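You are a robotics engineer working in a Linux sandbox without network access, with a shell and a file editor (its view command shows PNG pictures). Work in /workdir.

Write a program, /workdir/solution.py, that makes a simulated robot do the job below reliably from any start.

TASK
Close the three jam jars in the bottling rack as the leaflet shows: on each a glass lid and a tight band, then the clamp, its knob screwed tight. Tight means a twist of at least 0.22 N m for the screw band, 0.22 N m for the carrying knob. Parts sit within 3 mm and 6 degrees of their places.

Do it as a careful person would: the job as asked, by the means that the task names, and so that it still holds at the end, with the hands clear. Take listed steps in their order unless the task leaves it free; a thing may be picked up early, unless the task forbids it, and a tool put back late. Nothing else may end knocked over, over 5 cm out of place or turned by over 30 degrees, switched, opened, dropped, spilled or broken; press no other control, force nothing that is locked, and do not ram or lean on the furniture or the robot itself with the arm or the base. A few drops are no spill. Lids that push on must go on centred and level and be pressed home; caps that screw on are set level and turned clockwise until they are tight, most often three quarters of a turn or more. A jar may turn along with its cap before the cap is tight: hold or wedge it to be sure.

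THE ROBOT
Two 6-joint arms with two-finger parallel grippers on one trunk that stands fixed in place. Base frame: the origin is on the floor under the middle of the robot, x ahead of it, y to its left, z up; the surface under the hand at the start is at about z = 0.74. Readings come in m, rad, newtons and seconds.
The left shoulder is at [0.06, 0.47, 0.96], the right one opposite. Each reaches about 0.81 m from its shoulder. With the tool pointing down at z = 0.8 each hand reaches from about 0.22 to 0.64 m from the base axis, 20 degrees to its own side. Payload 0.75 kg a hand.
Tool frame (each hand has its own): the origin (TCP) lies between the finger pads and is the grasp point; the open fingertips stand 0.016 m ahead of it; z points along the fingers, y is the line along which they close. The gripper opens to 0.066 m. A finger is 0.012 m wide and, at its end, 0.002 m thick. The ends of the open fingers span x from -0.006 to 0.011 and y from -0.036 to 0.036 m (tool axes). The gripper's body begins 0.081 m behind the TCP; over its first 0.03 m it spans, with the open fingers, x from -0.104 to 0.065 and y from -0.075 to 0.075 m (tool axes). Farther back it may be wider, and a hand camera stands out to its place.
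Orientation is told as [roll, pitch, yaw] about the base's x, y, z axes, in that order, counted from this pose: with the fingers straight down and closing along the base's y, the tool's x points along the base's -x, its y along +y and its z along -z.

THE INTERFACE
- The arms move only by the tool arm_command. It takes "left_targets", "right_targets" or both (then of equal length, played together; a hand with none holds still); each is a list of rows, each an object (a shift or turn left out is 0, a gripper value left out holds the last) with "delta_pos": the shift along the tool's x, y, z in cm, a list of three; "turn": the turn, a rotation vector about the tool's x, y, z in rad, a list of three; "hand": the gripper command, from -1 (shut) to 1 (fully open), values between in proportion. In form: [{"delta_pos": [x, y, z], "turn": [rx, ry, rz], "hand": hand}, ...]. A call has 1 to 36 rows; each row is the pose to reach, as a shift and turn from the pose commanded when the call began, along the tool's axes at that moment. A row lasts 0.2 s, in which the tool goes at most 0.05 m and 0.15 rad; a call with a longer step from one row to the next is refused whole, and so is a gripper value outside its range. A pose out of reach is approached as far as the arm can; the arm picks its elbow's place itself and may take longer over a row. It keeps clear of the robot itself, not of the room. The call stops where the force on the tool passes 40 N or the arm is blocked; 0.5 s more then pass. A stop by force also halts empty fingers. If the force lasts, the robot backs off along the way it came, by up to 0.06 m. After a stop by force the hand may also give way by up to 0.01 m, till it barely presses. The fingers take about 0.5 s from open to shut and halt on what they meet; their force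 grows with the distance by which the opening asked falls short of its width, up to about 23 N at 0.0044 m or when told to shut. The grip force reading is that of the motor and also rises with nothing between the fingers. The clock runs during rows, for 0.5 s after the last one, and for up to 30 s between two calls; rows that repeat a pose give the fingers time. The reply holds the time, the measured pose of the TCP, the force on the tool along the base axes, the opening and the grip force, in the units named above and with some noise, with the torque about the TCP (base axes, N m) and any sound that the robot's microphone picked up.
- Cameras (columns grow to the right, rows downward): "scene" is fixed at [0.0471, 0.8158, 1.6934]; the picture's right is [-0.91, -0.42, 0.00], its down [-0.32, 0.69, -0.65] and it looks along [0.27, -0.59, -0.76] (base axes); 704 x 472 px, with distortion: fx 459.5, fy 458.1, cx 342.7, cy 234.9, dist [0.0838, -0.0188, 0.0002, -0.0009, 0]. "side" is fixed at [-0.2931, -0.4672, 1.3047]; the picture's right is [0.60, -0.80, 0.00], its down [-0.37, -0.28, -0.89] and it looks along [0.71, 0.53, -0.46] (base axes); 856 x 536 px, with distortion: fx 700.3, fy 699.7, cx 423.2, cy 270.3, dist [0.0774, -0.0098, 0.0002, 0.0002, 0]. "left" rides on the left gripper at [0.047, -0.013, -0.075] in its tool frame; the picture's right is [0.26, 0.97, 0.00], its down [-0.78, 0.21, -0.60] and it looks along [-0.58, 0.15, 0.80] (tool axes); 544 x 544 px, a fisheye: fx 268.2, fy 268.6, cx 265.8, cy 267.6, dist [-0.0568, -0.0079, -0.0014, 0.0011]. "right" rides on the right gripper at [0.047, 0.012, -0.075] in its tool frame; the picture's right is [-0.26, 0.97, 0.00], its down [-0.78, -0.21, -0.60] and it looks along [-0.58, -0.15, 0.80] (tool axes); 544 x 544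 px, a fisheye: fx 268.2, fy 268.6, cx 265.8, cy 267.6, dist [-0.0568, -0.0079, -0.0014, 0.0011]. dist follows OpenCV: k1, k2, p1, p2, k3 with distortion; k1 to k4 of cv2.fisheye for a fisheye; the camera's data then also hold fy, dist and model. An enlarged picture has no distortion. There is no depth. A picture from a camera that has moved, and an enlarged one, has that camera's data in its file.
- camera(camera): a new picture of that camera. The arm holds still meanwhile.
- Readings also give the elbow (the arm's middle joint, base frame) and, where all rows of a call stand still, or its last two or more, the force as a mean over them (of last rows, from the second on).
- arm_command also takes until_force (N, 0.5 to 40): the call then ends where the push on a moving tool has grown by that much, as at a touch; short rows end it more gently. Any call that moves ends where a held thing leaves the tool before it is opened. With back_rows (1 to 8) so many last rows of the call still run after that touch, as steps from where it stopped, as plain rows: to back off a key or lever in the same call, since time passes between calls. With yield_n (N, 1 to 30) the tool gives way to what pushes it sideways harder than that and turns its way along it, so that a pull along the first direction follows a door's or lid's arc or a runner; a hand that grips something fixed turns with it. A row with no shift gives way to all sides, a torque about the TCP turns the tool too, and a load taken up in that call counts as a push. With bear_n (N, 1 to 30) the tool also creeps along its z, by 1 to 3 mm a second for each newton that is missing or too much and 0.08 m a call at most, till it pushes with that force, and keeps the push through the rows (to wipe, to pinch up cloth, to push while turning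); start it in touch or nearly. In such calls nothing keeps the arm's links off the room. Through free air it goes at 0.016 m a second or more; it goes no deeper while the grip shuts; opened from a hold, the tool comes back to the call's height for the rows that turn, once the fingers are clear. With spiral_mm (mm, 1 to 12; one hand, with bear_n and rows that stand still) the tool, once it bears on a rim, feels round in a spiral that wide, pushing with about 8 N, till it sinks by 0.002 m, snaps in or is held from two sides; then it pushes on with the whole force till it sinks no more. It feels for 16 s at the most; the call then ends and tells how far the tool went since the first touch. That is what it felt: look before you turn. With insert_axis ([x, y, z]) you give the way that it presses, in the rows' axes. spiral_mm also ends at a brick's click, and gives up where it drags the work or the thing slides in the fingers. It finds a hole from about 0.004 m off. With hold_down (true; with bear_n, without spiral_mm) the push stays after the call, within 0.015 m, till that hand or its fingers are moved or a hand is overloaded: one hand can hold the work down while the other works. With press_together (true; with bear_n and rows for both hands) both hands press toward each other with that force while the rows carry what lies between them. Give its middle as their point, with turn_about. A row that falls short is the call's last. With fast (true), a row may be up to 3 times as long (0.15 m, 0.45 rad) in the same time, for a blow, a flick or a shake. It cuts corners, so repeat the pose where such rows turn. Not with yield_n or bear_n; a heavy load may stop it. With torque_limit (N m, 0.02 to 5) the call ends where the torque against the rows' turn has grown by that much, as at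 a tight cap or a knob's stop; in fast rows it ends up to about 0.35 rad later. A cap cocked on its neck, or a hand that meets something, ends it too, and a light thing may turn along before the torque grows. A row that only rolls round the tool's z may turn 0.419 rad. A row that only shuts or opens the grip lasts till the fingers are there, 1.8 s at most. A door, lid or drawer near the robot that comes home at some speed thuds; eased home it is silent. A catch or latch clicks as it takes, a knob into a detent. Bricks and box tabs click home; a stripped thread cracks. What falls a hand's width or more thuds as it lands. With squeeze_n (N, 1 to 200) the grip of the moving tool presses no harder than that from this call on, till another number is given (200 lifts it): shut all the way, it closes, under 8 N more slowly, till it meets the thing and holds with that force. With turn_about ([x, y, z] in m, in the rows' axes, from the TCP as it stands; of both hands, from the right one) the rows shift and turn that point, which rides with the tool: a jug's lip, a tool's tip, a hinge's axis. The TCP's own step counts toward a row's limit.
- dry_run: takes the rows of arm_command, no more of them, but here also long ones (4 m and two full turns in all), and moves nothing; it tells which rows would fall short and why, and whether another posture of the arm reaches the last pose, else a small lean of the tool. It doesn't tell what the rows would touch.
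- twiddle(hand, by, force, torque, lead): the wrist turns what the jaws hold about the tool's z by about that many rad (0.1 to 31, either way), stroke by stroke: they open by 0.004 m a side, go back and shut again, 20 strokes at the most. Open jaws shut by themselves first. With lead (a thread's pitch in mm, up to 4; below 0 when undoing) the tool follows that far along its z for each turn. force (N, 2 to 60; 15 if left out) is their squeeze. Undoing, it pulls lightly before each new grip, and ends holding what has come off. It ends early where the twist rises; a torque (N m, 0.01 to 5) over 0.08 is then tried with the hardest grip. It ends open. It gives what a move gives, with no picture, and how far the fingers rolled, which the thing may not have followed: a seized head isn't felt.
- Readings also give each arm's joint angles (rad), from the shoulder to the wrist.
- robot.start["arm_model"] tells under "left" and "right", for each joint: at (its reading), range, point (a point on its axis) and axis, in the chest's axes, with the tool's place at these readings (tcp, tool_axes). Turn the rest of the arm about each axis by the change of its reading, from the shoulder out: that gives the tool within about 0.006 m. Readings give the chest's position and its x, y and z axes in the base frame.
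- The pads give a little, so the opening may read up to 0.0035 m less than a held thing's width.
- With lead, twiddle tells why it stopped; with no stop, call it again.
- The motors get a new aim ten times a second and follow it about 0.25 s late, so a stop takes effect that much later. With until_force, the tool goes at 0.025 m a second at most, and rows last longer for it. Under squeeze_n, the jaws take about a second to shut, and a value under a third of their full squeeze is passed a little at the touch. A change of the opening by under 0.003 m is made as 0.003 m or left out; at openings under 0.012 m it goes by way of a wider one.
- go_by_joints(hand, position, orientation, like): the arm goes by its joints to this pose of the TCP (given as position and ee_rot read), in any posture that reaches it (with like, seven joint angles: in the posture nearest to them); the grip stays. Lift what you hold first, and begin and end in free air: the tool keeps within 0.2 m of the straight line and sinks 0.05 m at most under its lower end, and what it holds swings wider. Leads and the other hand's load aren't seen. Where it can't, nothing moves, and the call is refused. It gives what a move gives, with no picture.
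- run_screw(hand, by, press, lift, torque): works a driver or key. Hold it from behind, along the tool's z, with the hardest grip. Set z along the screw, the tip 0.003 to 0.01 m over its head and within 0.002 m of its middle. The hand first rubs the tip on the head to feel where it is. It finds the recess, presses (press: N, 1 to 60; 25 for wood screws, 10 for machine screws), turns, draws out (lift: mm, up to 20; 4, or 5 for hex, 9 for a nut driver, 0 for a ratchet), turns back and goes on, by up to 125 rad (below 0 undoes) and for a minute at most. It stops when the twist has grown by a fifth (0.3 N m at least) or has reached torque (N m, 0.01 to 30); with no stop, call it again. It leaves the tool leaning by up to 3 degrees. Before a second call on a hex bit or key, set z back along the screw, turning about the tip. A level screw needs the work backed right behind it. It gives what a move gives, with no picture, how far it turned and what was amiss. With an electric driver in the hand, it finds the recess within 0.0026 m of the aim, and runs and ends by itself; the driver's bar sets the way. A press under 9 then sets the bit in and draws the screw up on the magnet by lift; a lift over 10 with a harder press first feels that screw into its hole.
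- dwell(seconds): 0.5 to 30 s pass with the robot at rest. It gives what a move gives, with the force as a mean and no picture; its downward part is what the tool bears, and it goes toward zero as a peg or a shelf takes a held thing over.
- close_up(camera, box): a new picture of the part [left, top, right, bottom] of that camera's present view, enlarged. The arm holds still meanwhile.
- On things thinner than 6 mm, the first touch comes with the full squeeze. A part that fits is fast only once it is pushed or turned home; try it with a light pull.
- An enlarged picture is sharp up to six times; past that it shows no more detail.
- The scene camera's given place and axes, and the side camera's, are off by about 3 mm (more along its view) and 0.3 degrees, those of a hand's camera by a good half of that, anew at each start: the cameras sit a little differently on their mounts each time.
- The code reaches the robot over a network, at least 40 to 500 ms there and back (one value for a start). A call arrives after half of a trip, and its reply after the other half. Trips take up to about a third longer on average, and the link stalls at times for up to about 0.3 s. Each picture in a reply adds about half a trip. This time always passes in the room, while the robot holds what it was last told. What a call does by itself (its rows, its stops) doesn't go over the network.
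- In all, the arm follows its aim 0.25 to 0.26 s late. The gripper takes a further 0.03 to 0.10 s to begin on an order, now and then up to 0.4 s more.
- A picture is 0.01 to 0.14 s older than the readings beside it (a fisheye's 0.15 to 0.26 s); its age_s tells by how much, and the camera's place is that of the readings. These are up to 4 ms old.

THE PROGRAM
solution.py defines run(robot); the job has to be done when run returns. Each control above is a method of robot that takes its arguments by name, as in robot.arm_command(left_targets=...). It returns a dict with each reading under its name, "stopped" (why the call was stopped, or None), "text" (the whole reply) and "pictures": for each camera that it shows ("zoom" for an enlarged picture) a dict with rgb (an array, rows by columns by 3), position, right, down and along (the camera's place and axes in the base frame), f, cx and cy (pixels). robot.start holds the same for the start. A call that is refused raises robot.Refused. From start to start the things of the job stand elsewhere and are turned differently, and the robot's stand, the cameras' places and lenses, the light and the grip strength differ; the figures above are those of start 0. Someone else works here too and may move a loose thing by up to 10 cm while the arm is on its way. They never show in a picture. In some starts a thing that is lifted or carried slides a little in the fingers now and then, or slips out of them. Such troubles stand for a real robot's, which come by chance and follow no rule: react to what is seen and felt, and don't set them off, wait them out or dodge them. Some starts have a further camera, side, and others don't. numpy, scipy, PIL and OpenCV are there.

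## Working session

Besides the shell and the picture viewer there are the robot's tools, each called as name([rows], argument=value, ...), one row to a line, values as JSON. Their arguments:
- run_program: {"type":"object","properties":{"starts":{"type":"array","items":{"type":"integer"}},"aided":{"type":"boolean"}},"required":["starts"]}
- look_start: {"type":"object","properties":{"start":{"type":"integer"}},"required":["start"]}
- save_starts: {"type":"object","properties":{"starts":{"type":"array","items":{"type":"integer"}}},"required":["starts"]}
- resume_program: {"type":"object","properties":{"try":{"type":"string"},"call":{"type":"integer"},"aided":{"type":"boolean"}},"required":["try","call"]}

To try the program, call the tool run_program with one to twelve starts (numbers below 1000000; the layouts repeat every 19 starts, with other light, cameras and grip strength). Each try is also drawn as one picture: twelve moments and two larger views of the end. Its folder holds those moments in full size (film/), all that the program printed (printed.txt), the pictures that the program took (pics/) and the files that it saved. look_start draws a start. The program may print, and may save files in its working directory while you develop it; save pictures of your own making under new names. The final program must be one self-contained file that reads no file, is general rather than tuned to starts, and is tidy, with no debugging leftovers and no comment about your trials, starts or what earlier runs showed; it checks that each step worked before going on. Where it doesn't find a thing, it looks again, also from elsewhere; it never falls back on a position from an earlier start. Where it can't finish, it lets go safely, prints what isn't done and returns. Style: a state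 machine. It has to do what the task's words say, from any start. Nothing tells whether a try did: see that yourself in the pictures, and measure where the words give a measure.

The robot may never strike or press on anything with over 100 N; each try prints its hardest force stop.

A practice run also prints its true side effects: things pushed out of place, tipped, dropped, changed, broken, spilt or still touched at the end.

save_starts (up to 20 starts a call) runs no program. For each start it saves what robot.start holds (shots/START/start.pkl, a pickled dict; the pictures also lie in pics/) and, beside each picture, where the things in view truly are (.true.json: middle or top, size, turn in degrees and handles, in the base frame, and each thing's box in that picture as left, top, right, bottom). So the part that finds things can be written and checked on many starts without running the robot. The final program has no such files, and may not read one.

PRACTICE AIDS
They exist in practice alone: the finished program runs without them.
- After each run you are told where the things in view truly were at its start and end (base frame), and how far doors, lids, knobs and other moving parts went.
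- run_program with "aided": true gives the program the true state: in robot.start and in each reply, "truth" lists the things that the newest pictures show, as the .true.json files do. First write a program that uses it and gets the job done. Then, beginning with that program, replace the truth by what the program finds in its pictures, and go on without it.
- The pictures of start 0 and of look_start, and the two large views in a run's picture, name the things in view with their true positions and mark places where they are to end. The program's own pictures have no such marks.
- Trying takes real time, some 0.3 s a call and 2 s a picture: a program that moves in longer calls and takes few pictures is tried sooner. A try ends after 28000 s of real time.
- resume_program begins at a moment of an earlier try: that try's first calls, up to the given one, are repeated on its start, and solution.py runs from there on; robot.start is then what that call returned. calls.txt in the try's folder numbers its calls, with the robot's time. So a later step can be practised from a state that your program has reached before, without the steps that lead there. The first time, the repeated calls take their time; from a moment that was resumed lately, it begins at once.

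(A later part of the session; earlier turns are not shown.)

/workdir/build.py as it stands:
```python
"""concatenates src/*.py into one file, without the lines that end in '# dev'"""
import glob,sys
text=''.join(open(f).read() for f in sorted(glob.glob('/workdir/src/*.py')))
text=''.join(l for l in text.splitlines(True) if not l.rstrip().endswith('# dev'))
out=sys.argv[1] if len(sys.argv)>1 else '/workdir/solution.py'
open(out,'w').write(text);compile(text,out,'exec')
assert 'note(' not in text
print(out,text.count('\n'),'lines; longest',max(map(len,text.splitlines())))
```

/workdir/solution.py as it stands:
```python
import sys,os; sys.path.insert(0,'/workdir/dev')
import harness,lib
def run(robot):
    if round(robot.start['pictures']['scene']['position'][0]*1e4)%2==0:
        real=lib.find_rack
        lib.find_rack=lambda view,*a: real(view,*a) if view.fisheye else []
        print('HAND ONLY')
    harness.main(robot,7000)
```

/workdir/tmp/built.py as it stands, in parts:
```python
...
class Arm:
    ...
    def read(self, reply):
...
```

```bash
cd /workdir
python3 build.py && python3 -m pyflakes solution.py 2>&1 | head; python3 -c "
import ast,sys
ast.parse(open('solution.py').read()); import solution; print('imports ok')"; grep -nE "note\(|record\(|debug|# dev|open\(|pickle|truth|trial|\bruns?\b" solution.py; cp solution.py backup/solution_029.py; rm -rf backup/src_029; cp -r src backup/src_029
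```

```text
/workdir/solution.py 1976 lines; longest 120
python3.13: No module named pyflakes
imports ok
1387:        """Takes as the twist what a moment has over the joints' friction, which shows while the thread runs free."""
1575:    def run(self):
1932:        """Sees how far the part has run down its thread; it is tight if it is all the way down and has resisted."""
1975:def run(robot):
1976:    Job(robot).run()
```

run_program(starts=[460,461,462,463,464,465,466,467,468,469,470,471], aided=false)

```text
start 460: the program ran to its end; ended at 1440 s after 742 calls; force stops 0; side effects: none; picture: runs/029_start460/film.png
truly, at the start (base frame, m): plum jam jar middle [0.505, 0.179, 0.789], turned 21.0 degrees; glass lid middle [0.348, 0.179, 0.747], turned -9.0 degrees; plum jam jar middle [0.524, 0.265, 0.789], turned 176.0 degrees; glass lid middle [0.423, 0.15, 0.759], turned 96.0 degrees; plum jam jar middle [0.653, 0.174, 0.789], turned -1.0 degrees; glass lid middle [0.363, 0.246, 0.747], turned 128.0 degrees; three-armed clamp middle [0.587, -0.275, 0.76], turned -10.0 degrees; screw band middle [0.335, -0.133, 0.75], turned 142.0 degrees; screw band middle [0.445, -0.28, 0.762], turned 30.0 degrees; screw band middle [0.349, -0.25, 0.75], turned 1.0 degrees; carrying knob middle [0.355, 0.111, 0.757], turned 104.0 degrees; bottling rack middle [0.495, 0.0, 0.814], turned -90.0 degrees; preserving board middle [0.535, 0.0, 0.746], turned -90.0 degrees
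truly, at the end (base frame, m): plum jam jar middle [0.465, 0.053, 0.799], turned 27.0 degrees; glass lid middle [0.464, -0.053, 0.837], turned -5.0 degrees; plum jam jar middle [0.464, -0.054, 0.799], turned 147.0 degrees; glass lid middle [0.558, -0.002, 0.837], turned -179.0 degrees; plum jam jar middle [0.557, -0.001, 0.799], turned 28.0 degrees; glass lid middle [0.465, 0.053, 0.837], turned 78.0 degrees; three-armed clamp middle [0.487, -0.014, 0.856], turned 150.0 degrees; screw band middle [0.465, 0.053, 0.836], turned 9.0 degrees; screw band middle [0.557, -0.001, 0.836], turned 138.0 degrees; screw band middle [0.464, -0.054, 0.836], turned -133.0 degrees; carrying knob middle [0.496, -0.001, 0.881], turned 45.0 degrees
truly, parts that move: linen top drawer slides from 0 (shut) to 230 (open) mm: 0 at the start, 0 to 0 on the way, 0 at the end
approach: the jar is not where it was
the jars are closed and clamped

start 461: the program ran to its end; ended at 1398 s after 718 calls; force stops 0; side effects: none; picture: runs/029_start461/film.png
truly, at the start (base frame, m): plum jam jar middle [0.35, 0.303, 0.781], turned 143.0 degrees; glass lid middle [0.462, 0.421, 0.754], turned 141.0 degrees; plum jam jar middle [0.725, 0.223, 0.781], turned 92.0 degrees; glass lid middle [0.692, 0.384, 0.755], turned -115.0 degrees; plum jam jar middle [0.59, 0.389, 0.789], turned 104.0 degrees; glass lid middle [0.368, 0.412, 0.75], turned -42.0 degrees; three-armed clamp middle [0.594, -0.112, 0.76], turned -66.0 degrees; screw band middle [0.464, -0.219, 0.759], turned -163.0 degrees; screw band middle [0.455, -0.134, 0.762], turned 68.0 degrees; screw band middle [0.34, -0.062, 0.75], turned -39.0 degrees; carrying knob middle [0.386, -0.227, 0.757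], turned 155.0 degrees; bottling rack middle [0.495, 0.1, 0.814], turned -90.0 degrees; preserving board middle [0.535, 0.1, 0.746], turned -90.0 degrees
truly, at the end (base frame, m): plum jam jar middle [0.464, 0.046, 0.799], turned -153.0 degrees; glass lid middle [0.558, 0.1, 0.837], turned 23.0 degrees; plum jam jar middle [0.465, 0.153, 0.799], turned 27.0 degrees; glass lid middle [0.465, 0.153, 0.837], turned -94.0 degrees; plum jam jar middle [0.558, 0.099, 0.799], turned 148.0 degrees; glass lid middle [0.464, 0.046, 0.837], turned -86.0 degrees; three-armed clamp middle [0.511, 0.099, 0.856], turned -90.0 degrees; screw band middle [0.465, 0.153, 0.836], turned 179.0 degrees; screw band middle [0.464, 0.046, 0.836], turned -57.0 degrees; screw band middle [0.558, 0.099, 0.836], turned 137.0 degrees; carrying knob middle [0.496, 0.1, 0.881], turned -131.0 degrees
truly, parts that move: linen top drawer slides from 0 (shut) to 230 (open) mm: 0 at the start, 0 to 0 on the way, 0 at the end
the jars are closed and clamped

start 462: the program ran to its end; ended at 1313 s after 694 calls; force stops 5, the hardest at 40 N; side effects: none; picture: runs/029_start462/film.png
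truly, at the start (base frame, m): plum jam jar middle [0.591, 0.234, 0.789], turned 1.0 degrees; glass lid middle [0.343, 0.339, 0.747], turned 153.0 degrees; plum jam jar middle [0.744, 0.209, 0.765], turned 94.0 degrees; glass lid middle [0.442, 0.368, 0.754], turned -104.0 degrees; plum jam jar middle [0.6, 0.337, 0.789], turned -48.0 degrees; glass lid middle [0.515, 0.268, 0.759], turned 39.0 degrees; three-armed clamp middle [0.618, -0.15, 0.76], turned -90.0 degrees; screw band middle [0.33, -0.18, 0.75], turned 156.0 degrees; screw band middle [0.503, -0.219, 0.762], turned 57.0 degrees; screw band middle [0.331, -0.097, 0.75], turned 159.0 degrees; carrying knob middle [0.404, 0.211, 0.769], turned -49.0 degrees; bottling rack middle [0.495, 0.05, 0.814], turned -90.0 degrees; preserving board middle [0.535, 0.05, 0.746], turned -90.0 degrees
truly, at the end (base frame, m): plum jam jar middle [0.558, 0.049, 0.799], turned -33.0 degrees; glass lid middle [0.464, -0.004, 0.837], turned 30.0 degrees; plum jam jar middle [0.465, 0.103, 0.799], turned 147.0 degrees; glass lid middle [0.464, 0.102, 0.837], turned 158.0 degrees; plum jam jar middle [0.464, -0.004, 0.799], turned -93.0 degrees; glass lid middle [0.557, 0.049, 0.837], turned 103.0 degrees; three-armed clamp middle [0.509, 0.049, 0.856], turned -91.0 degrees; screw band middle [0.465, 0.103, 0.836], turned -59.0 degrees; screw band middle [0.464, -0.004, 0.836], turned -76.0 degrees; screw band middle [0.558, 0.049, 0.836], turned -11.0 degrees; carrying knob middle [0.496, 0.049, 0.881], turned -133.0 degrees
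truly, parts that move: linen top drawer slides from 0 (shut) to 230 (open) mm: 0 at the start, 0 to 0 on the way, 0 at the end
the jars are closed and clamped

start 463: the program ran to its end; ended at 1401 s after 709 calls; force stops 3, the hardest at 40 N; side effects: none; picture: runs/029_start463/film.png
truly, at the start (base frame, m): plum jam jar middle [0.46, 0.265, 0.789], turned 73.0 degrees; glass lid middle [0.494, 0.369, 0.759], turned -11.0 degrees; plum jam jar middle [0.313, 0.285, 0.765], turned 173.0 degrees; glass lid middle [0.572, 0.384, 0.759], turned -115.0 degrees; plum jam jar middle [0.65, 0.193, 0.789], turned -10.0 degrees; glass lid middle [0.652, 0.269, 0.759], turned 105.0 degrees; three-armed clamp middle [0.618, -0.1, 0.76], turned -90.0 degrees; screw band middle [0.371, -0.123, 0.758], turned 170.0 degrees; screw band middle [0.436, -0.219, 0.759], turned 99.0 degrees; screw band middle [0.516, -0.22, 0.759], turned 137.0 degrees; carrying knob middle [0.357, -0.019, 0.757], turned -172.0 degrees; bottling rack middle [0.495, 0.1, 0.814], turned -90.0 degrees; preserving board middle [0.535, 0.1, 0.746], turned -90.0 degrees; pointed tree half middle [0.39, -0.168, 0.579], turned -90.0 degrees
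truly, at the end (base frame, m): plum jam jar middle [0.557, 0.1, 0.799], turned 27.0 degrees; glass lid middle [0.464, 0.046, 0.837], turned -16.0 degrees; plum jam jar middle [0.465, 0.153, 0.799], turned -92.0 degrees; glass lid middle [0.557, 0.1, 0.837], turned -90.0 degrees; plum jam jar middle [0.464, 0.046, 0.799], turned -93.0 degrees; glass lid middle [0.464, 0.153, 0.837], turned 36.0 degrees; three-armed clamp middle [0.488, 0.112, 0.856], turned 30.0 degrees; screw band middle [0.557, 0.1, 0.836], turned -7.0 degrees; screw band middle [0.464, 0.046, 0.836], turned 36.0 degrees; screw band middle [0.465, 0.153, 0.836], turned 106.0 degrees; carrying knob middle [0.495, 0.1, 0.881], turned -175.0 degrees
truly, parts that move: linen top drawer slides from 0 (shut) to 230 (open) mm: 0 at the start, 0 to 0 on the way, 0 at the end
carry: the jar has turned in the fingers
the jars are closed and clamped

start 464: the program ran to its end; ended at 1503 s after 845 calls; force stops 2, the hardest at 40 N; side effects: none; picture: runs/029_start464/film.png
truly, at the start (base frame, m): plum jam jar middle [0.342, 0.145, 0.777], turned 160.0 degrees; glass lid middle [0.446, 0.253, 0.759], turned -134.0 degrees; plum jam jar middle [0.665, 0.141, 0.789], turned 164.0 degrees; glass lid middle [0.35, 0.309, 0.747], turned -109.0 degrees; plum jam jar middle [0.633, 0.296, 0.789], turned -153.0 degrees; glass lid middle [0.452, 0.138, 0.759], turned -16.0 degrees; three-armed clamp middle [0.646, -0.211, 0.76], turned 10.0 degrees; screw band middle [0.433, -0.307, 0.762], turned 54.0 degrees; screw band middle [0.331, -0.112, 0.75], turned -111.0 degrees; screw band middle [0.405, -0.22, 0.762], turned 113.0 degrees; carrying knob middle [0.477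, -0.163, 0.769], turned -47.0 degrees; bottling rack middle [0.495, 0.0, 0.814], turned -90.0 degrees; preserving board middle [0.535, 0.0, 0.746], turned -90.0 degrees; pointed tree half middle [0.39, -0.268, 0.579], turned -90.0 degrees; peppermint stick middle [0.46, -0.285, 0.567], turned -90.0 degrees
truly, at the end (base frame, m): plum jam jar middle [0.464, 0.054, 0.799], turned 87.0 degrees; glass lid middle [0.464, 0.053, 0.837], turned -83.0 degrees; plum jam jar middle [0.464, -0.053, 0.799], turned 148.0 degrees; glass lid middle [0.464, -0.053, 0.837], turned -133.0 degrees; plum jam jar middle [0.557, 0.0, 0.799], turned -93.0 degrees; glass lid middle [0.557, 0.0, 0.837], turned -11.0 degrees; three-armed clamp middle [0.487, 0.014, 0.856], turned 30.0 degrees; screw band middle [0.464, -0.053, 0.836], turned 169.0 degrees; screw band middle [0.464, 0.054, 0.836], turned 111.0 degrees; screw band middle [0.557, 0.0, 0.836], turned -51.0 degrees; carrying knob middle [0.495, 0.0, 0.881], turned -87.0 degrees
lower: the jar does not go down on its seat
approach: the lid is not where it was
the jars are closed and clamped

start 465: the program ran to its end; ended at 1575 s after 726 calls; force stops 0; side effects: none; picture: runs/029_start465/film.png
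truly, at the start (base frame, m): plum jam jar middle [0.478, 0.331, 0.789], turned 173.0 degrees; glass lid middle [0.457, 0.421, 0.754], turned 110.0 degrees; plum jam jar middle [0.745, 0.225, 0.765], turned 160.0 degrees; glass lid middle [0.582, 0.359, 0.759], turned 3.0 degrees; plum jam jar middle [0.664, 0.364, 0.789], turned 134.0 degrees; glass lid middle [0.4, 0.336, 0.759], turned -1.0 degrees; three-armed clamp middle [0.618, -0.1, 0.76], turned -90.0 degrees; screw band middle [0.432, -0.081, 0.762], turned 32.0 degrees; screw band middle [0.413, -0.194, 0.762], turned -68.0 degrees; screw band middle [0.515, -0.165, 0.762], turned -90.0 degrees; carrying knob middle [0.345, -0.134, 0.757], turned -177.0 degrees; bottling rack middle [0.495, 0.1, 0.814], turned -90.0 degrees; preserving board middle [0.535, 0.1, 0.746], turned -90.0 degrees
truly, at the end (base frame, m): plum jam jar middle [0.464, 0.046, 0.799], turned 147.0 degrees; glass lid middle [0.465, 0.154, 0.837], turned -60.0 degrees; plum jam jar middle [0.464, 0.154, 0.799], turned 147.0 degrees; glass lid middle [0.557, 0.1, 0.837], turned -78.0 degrees; plum jam jar middle [0.557, 0.1, 0.799], turned 148.0 degrees; glass lid middle [0.464, 0.046, 0.837], turned -142.0 degrees; three-armed clamp middle [0.487, 0.112, 0.856], turned 30.0 degrees; screw band middle [0.557, 0.1, 0.836], turned -122.0 degrees; screw band middle [0.464, 0.154, 0.836], turned 84.0 degrees; screw band middle [0.464, 0.046, 0.836], turned 144.0 degrees; carrying knob middle [0.495, 0.1, 0.881], turned -133.0 degrees
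truly, parts that move: linen top drawer slides from 0 (shut) to 230 (open) mm: 0 at the start, 0 to 0 on the way, 0 at the end
carry: the jar has turned in the fingers
approach: the jar is not where it was
the jars are closed and clamped

start 466: the program ran to its end; ended at 1396 s after 738 calls; force stops 0; side effects: none; picture: runs/029_start466/film.png
truly, at the start (base frame, m): plum jam jar middle [0.537, 0.249, 0.789], turned 126.0 degrees; glass lid middle [0.646, 0.092, 0.759], turned -88.0 degrees; plum jam jar middle [0.552, 0.091, 0.789], turned 96.0 degrees; glass lid middle [0.539, 0.162, 0.759], turned -87.0 degrees; plum jam jar middle [0.333, 0.146, 0.777], turned 66.0 degrees; glass lid middle [0.626, 0.205, 0.759], turned -77.0 degrees; three-armed clamp middle [0.618, -0.25, 0.76], turned -90.0 degrees; screw band middle [0.429, -0.247, 0.762], turned -95.0 degrees; screw band middle [0.33, -0.246, 0.75], turned -144.0 degrees; screw band middle [0.353, -0.328, 0.75], turned -101.0 degrees; carrying knob middle [0.512, -0.29, 0.769], turned 149.0 degrees; bottling rack middle [0.495, -0.05, 0.814], turned -90.0 degrees; preserving board middle [0.535, -0.05, 0.746], turned -90.0 degrees; gingerbread figure middle [0.42, 0.237, 0.567], turned -90.0 degrees; gingerbread wall middle [0.48, 0.195, 0.564], turned -90.0 degrees; gingerbread wall middle [0.535, 0.195, 0.564], turned -90.0 degrees
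truly, at the end (base frame, m): plum jam jar middle [0.465, 0.004, 0.799], turned 27.0 degrees; glass lid middle [0.464, -0.103, 0.837], turned 135.0 degrees; plum jam jar middle [0.465, -0.103, 0.799], turned 87.0 degrees; glass lid middle [0.558, -0.049, 0.837], turned 96.0 degrees; plum jam jar middle [0.558, -0.05, 0.799], turned 27.0 degrees; glass lid middle [0.465, 0.004, 0.837], turned -112.0 degrees; three-armed clamp middle [0.512, -0.05, 0.856], turned -91.0 degrees; screw band middle [0.558, -0.05, 0.836], turned 132.0 degrees; screw band middle [0.465, 0.004, 0.836], turned 144.0 degrees; screw band middle [0.465, -0.103, 0.836], turned 170.0 degrees; carrying knob middle [0.496, -0.049, 0.881], turned -178.0 degrees
truly, parts that move: linen top drawer slides from 0 (shut) to 230 (open) mm: 0 at the start, 0 to 0 on the way, 0 at the end
the jars are closed and clamped

start 467: the program ran to its end; ended at 1513 s after 763 calls; force stops 0; side effects: none; picture: runs/029_start467/film.png
truly, at the start (base frame, m): plum jam jar middle [0.52, 0.21, 0.789], turned -90.0 degrees; glass lid middle [0.399, -0.098, 0.759], turned 54.0 degrees; plum jam jar middle [0.649, 0.21, 0.789], turned 165.0 degrees; glass lid middle [0.368, 0.302, 0.75], turned 167.0 degrees; plum jam jar middle [0.636, 0.351, 0.789], turned -168.0 degrees; glass lid middle [0.437, 0.318, 0.759], turned 55.0 degrees; three-armed clamp middle [0.639, -0.189, 0.76], turned 108.0 degrees; screw band middle [0.332, -0.214, 0.75], turned 16.0 degrees; screw band middle [0.439, -0.251, 0.762], turned -165.0 degrees; screw band middle [0.515, -0.162, 0.762], turned 1.0 degrees; carrying knob middle [0.406, -0.17, 0.769], turned 98.0 degrees; bottling rack middle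 [0.495, 0.05, 0.814], turned -90.0 degrees; preserving board middle [0.535, 0.05, 0.746], turned -90.0 degrees
truly, at the end (base frame, m): plum jam jar middle [0.465, 0.102, 0.799], turned -93.0 degrees; glass lid middle [0.465, -0.004, 0.837], turned 50.0 degrees; plum jam jar middle [0.465, -0.005, 0.799], turned -153.0 degrees; glass lid middle [0.464, 0.102, 0.837], turned 58.0 degrees; plum jam jar middle [0.558, 0.048, 0.799], turned 147.0 degrees; glass lid middle [0.557, 0.048, 0.837], turned 110.0 degrees; three-armed clamp middle [0.488, 0.035, 0.856], turned 149.0 degrees; screw band middle [0.465, -0.005, 0.836], turned -147.0 degrees; screw band middle [0.558, 0.048, 0.836], turned 61.0 degrees; screw band middle [0.465, 0.102, 0.836], turned -130.0 degrees; carrying knob middle [0.496, 0.049, 0.881], turned 138.0 degrees
truly, parts that move: linen top drawer slides from 0 (shut) to 230 (open) mm: 0 at the start, 0 to 0 on the way, 0 at the end; linen second drawer slides from 0 (shut) to 230 (open) mm: 0 at the start, 0 to 0 on the way, 0 at the end
lower: the lid does not go down on its seat
the jars are closed and clamped

start 468: the program ran to its end; ended at 1557 s after 801 calls; force stops 14, the hardest at 40 N; side effects: none; picture: runs/029_start468/film.png
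truly, at the start (base frame, m): plum jam jar middle [0.68, 0.299, 0.789], turned 101.0 degrees; glass lid middle [0.615, 0.203, 0.759], turned 14.0 degrees; plum jam jar middle [0.644, -0.139, 0.789], turned -161.0 degrees; glass lid middle [0.368, 0.277, 0.75], turned 101.0 degrees; plum jam jar middle [0.585, 0.277, 0.789], turned -10.0 degrees; glass lid middle [0.517, 0.192, 0.759], turned -156.0 degrees; three-armed clamp middle [0.627, -0.263, 0.76], turned 5.0 degrees; screw band middle [0.47, -0.309, 0.762], turned 109.0 degrees; screw band middle [0.356, -0.163, 0.75], turned -54.0 degrees; screw band middle [0.392, -0.322, 0.757], turned 93.0 degrees; carrying knob middle [0.51, -0.23, 0.769], turned -39.0 degrees; bottling rack middle [0.495, 0.0, 0.814], turned -90.0 degrees; preserving board middle [0.535, 0.0, 0.746], turned -90.0 degrees
truly, at the end (base frame, m): plum jam jar middle [0.558, 0.0, 0.799], turned 88.0 degrees; glass lid middle [0.559, 0.0, 0.837], turned -16.0 degrees; plum jam jar middle [0.465, -0.053, 0.799], turned -92.0 degrees; glass lid middle [0.466, -0.053, 0.837], turned -143.0 degrees; plum jam jar middle [0.465, 0.054, 0.799], turned -32.0 degrees; glass lid middle [0.466, 0.054, 0.837], turned 163.0 degrees; three-armed clamp middle [0.489, -0.012, 0.856], turned 149.0 degrees; screw band middle [0.465, 0.054, 0.836], turned -65.0 degrees; screw band middle [0.558, 0.0, 0.836], turned 136.0 degrees; screw band middle [0.465, -0.053, 0.836], turned 58.0 degrees; carrying knob middle [0.496, 0.001, 0.881], turned 2.0 degrees
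approach: the lid lies otherwise than it seemed
the jars are closed and clamped

start 469: the program ran to its end; ended at 1668 s after 755 calls; force stops 2, the hardest at 40 N; side effects: none; picture: runs/029_start469/film.png
truly, at the start (base frame, m): plum jam jar middle [0.4, 0.244, 0.789], turned 93.0 degrees; glass lid middle [0.455, 0.421, 0.753], turned 1.0 degrees; plum jam jar middle [0.343, 0.361, 0.777], turned 165.0 degrees; glass lid middle [0.457, 0.315, 0.759], turned 54.0 degrees; plum jam jar middle [0.742, 0.224, 0.765], turned 21.0 degrees; glass lid middle [0.586, 0.265, 0.759], turned -110.0 degrees; three-armed clamp middle [0.64, -0.147, 0.76], turned 45.0 degrees; screw band middle [0.333, -0.08, 0.75], turned -107.0 degrees; screw band middle [0.369, -0.184, 0.757], turned 142.0 degrees; screw band middle [0.507, -0.148, 0.762], turned 112.0 degrees; carrying knob middle [0.428, -0.044, 0.769], turned -91.0 degrees; bottling rack middle [0.495, 0.1, 0.814], turned -90.0 degrees; preserving board middle [0.535, 0.1, 0.746], turned -90.0 degrees
truly, at the end (base frame, m): plum jam jar middle [0.558, 0.099, 0.799], turned 147.0 degrees; glass lid middle [0.465, 0.047, 0.837], turned 174.0 degrees; plum jam jar middle [0.465, 0.153, 0.799], turned -153.0 degrees; glass lid middle [0.464, 0.153, 0.837], turned -56.0 degrees; plum jam jar middle [0.464, 0.046, 0.799], turned 89.0 degrees; glass lid middle [0.557, 0.1, 0.837], turned -76.0 degrees; three-armed clamp middle [0.51, 0.1, 0.856], turned -90.0 degrees; screw band middle [0.558, 0.099, 0.836], turned 92.0 degrees; screw band middle [0.464, 0.046, 0.836], turned -146.0 degrees; screw band middle [0.465, 0.153, 0.836], turned -82.0 degrees; carrying knob middle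 [0.495, 0.1, 0.881], turned -131.0 degrees
truly, parts that move: linen top drawer slides from 0 (shut) to 230 (open) mm: 0 at the start, 0 to 0 on the way, 0 at the end; linen second drawer slides from 0 (shut) to 230 (open) mm: 0 at the start, 0 to 0 on the way, 0 at the end
approach: the jar is not where it was
carry: the jar has turned in the fingers
the jars are closed and clamped

start 470: the program ran to its end; ended at 1801 s after 847 calls; force stops 14, the hardest at 40 N; side effects: none; picture: runs/029_start470/film.png
truly, at the start (base frame, m): plum jam jar middle [0.339, 0.302, 0.777], turned -90.0 degrees; glass lid middle [0.36, 0.399, 0.747], turned -12.0 degrees; plum jam jar middle [0.71, 0.221, 0.783], turned 91.0 degrees; glass lid middle [0.456, 0.419, 0.754], turned 178.0 degrees; plum jam jar middle [0.649, 0.359, 0.789], turned -120.0 degrees; glass lid middle [0.518, 0.315, 0.759], turned 126.0 degrees; three-armed clamp middle [0.645, -0.106, 0.76], turned -170.0 degrees; screw band middle [0.356, -0.089, 0.75], turned -142.0 degrees; screw band middle [0.43, -0.15, 0.762], turned -90.0 degrees; screw band middle [0.35, -0.192, 0.75], turned -131.0 degrees; carrying knob middle [0.5, -0.126, 0.769], turned 149.0 degrees; bottling rack middle [0.495, 0.1, 0.814], turned -90.0 degrees; preserving board middle [0.535, 0.1, 0.746], turned -90.0 degrees
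truly, at the end (base frame, m): plum jam jar middle [0.465, 0.153, 0.799], turned -153.0 degrees; glass lid middle [0.465, 0.152, 0.837], turned -81.0 degrees; plum jam jar middle [0.465, 0.046, 0.799], turned -93.0 degrees; glass lid middle [0.465, 0.046, 0.837], turned -5.0 degrees; plum jam jar middle [0.558, 0.099, 0.799], turned -152.0 degrees; glass lid middle [0.558, 0.1, 0.837], turned 48.0 degrees; three-armed clamp middle [0.489, 0.086, 0.856], turned 150.0 degrees; screw band middle [0.558, 0.099, 0.836], turned 12.0 degrees; screw band middle [0.465, 0.153, 0.836], turned -179.0 degrees; screw band middle [0.465, 0.046, 0.836], turned 94.0 degrees; carrying knob middle [0.496, 0.099, 0.881], turned -178.0 degrees
truly, parts that move: linen top drawer slides from 0 (shut) to 230 (open) mm: 0 at the start, 0 to 0 on the way, 0 at the end
lower: the jar does not go down on its seat
lower: the jar does not go down on its seat
lower: the jar does not go down on its seat
inspect: the clamp sits badly
the jars are closed and clamped

start 471: the program ran to its end; ended at 1414 s after 782 calls; force stops 2, the hardest at 40 N; side effects: none; picture: runs/029_start471/film.png
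truly, at the start (base frame, m): plum jam jar middle [0.35, 0.244, 0.782], turned 86.0 degrees; glass lid middle [0.599, 0.242, 0.759], turned 139.0 degrees; plum jam jar middle [0.524, 0.168, 0.789], turned 7.0 degrees; glass lid middle [0.352, 0.177, 0.747], turned 127.0 degrees; plum jam jar middle [0.753, 0.316, 0.765], turned 66.0 degrees; glass lid middle [0.657, 0.094, 0.759], turned -73.0 degrees; three-armed clamp middle [0.648, -0.183, 0.76], turned 92.0 degrees; screw band middle [0.341, -0.144, 0.75], turned -123.0 degrees; screw band middle [0.37, -0.321, 0.756], turned -161.0 degrees; screw band middle [0.509, -0.239, 0.762], turned -89.0 degrees; carrying knob middle [0.39, -0.241, 0.769], turned 138.0 degrees; bottling rack middle [0.495, 0.0, 0.814], turned -90.0 degrees; preserving board middle [0.535, 0.0, 0.746], turned -90.0 degrees; pointed tree half middle [0.39, -0.268, 0.579], turned -90.0 degrees; peppermint stick middle [0.46, -0.285, 0.567], turned -90.0 degrees
truly, at the end (base frame, m): plum jam jar middle [0.464, 0.054, 0.799], turned -153.0 degrees; glass lid middle [0.557, 0.0, 0.837], turned 103.0 degrees; plum jam jar middle [0.557, 0.0, 0.799], turned -33.0 degrees; glass lid middle [0.464, 0.055, 0.837], turned 63.0 degrees; plum jam jar middle [0.464, -0.053, 0.799], turned 147.0 degrees; glass lid middle [0.464, -0.054, 0.837], turned -63.0 degrees; three-armed clamp middle [0.488, -0.012, 0.856], turned 150.0 degrees; screw band middle [0.464, 0.054, 0.836], turned 7.0 degrees; screw band middle [0.464, -0.053, 0.836], turned -100.0 degrees; screw band middle [0.557, 0.0, 0.836], turned 125.0 degrees; carrying knob middle [0.495, 0.0, 0.881], turned 135.0 degrees
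approach: the jar is not where it was
the jars are closed and clamped
```

View /workdir/runs/029_start470/film.png

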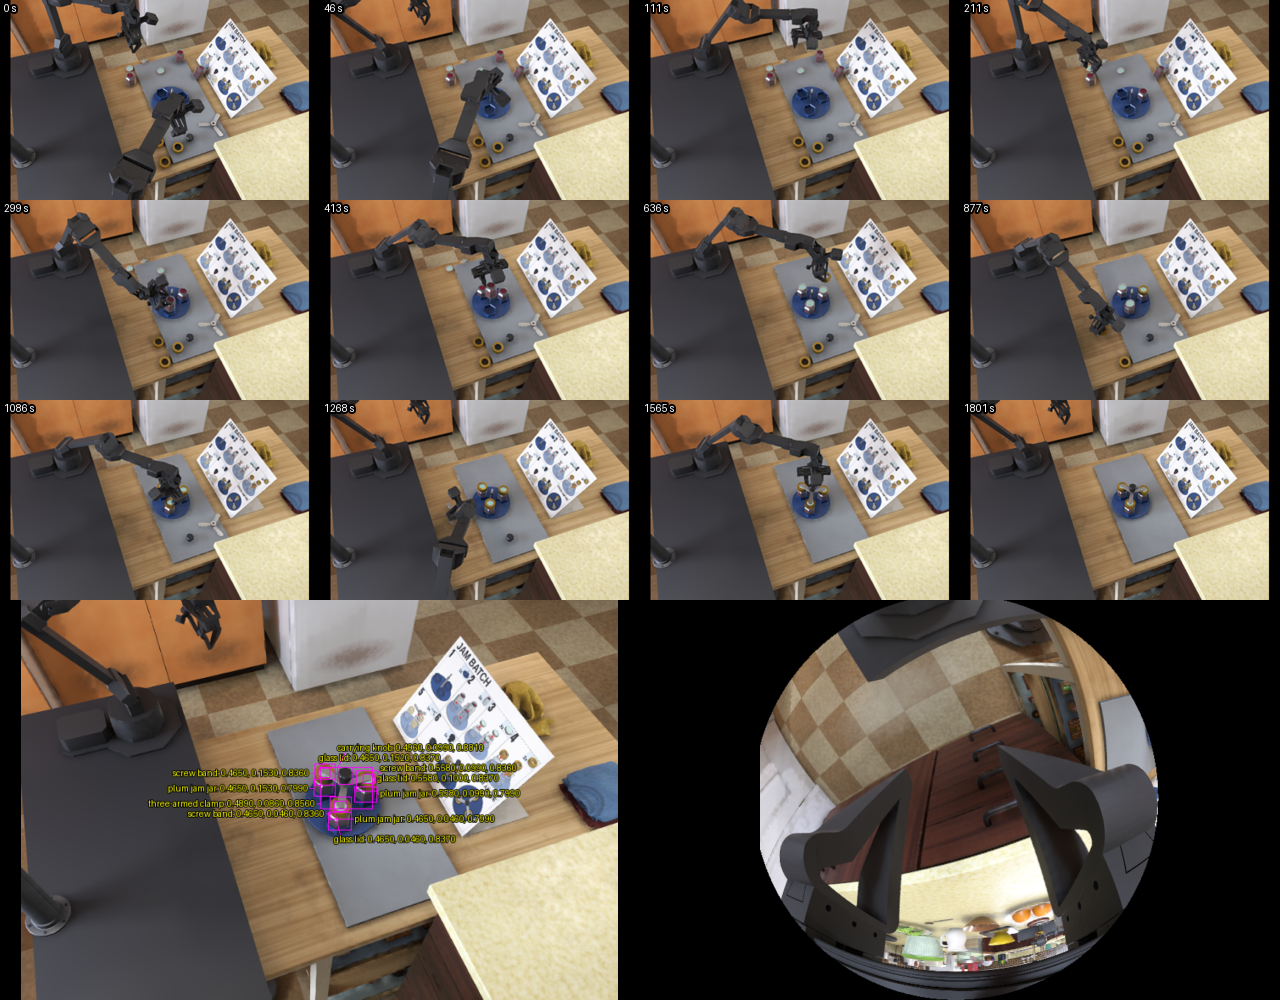

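```bash
cd /workdir; cmp solution.py backup/solution_029.py && cmp solution.py runs/029_start470/solution.py && echo same
```

```text
same
```

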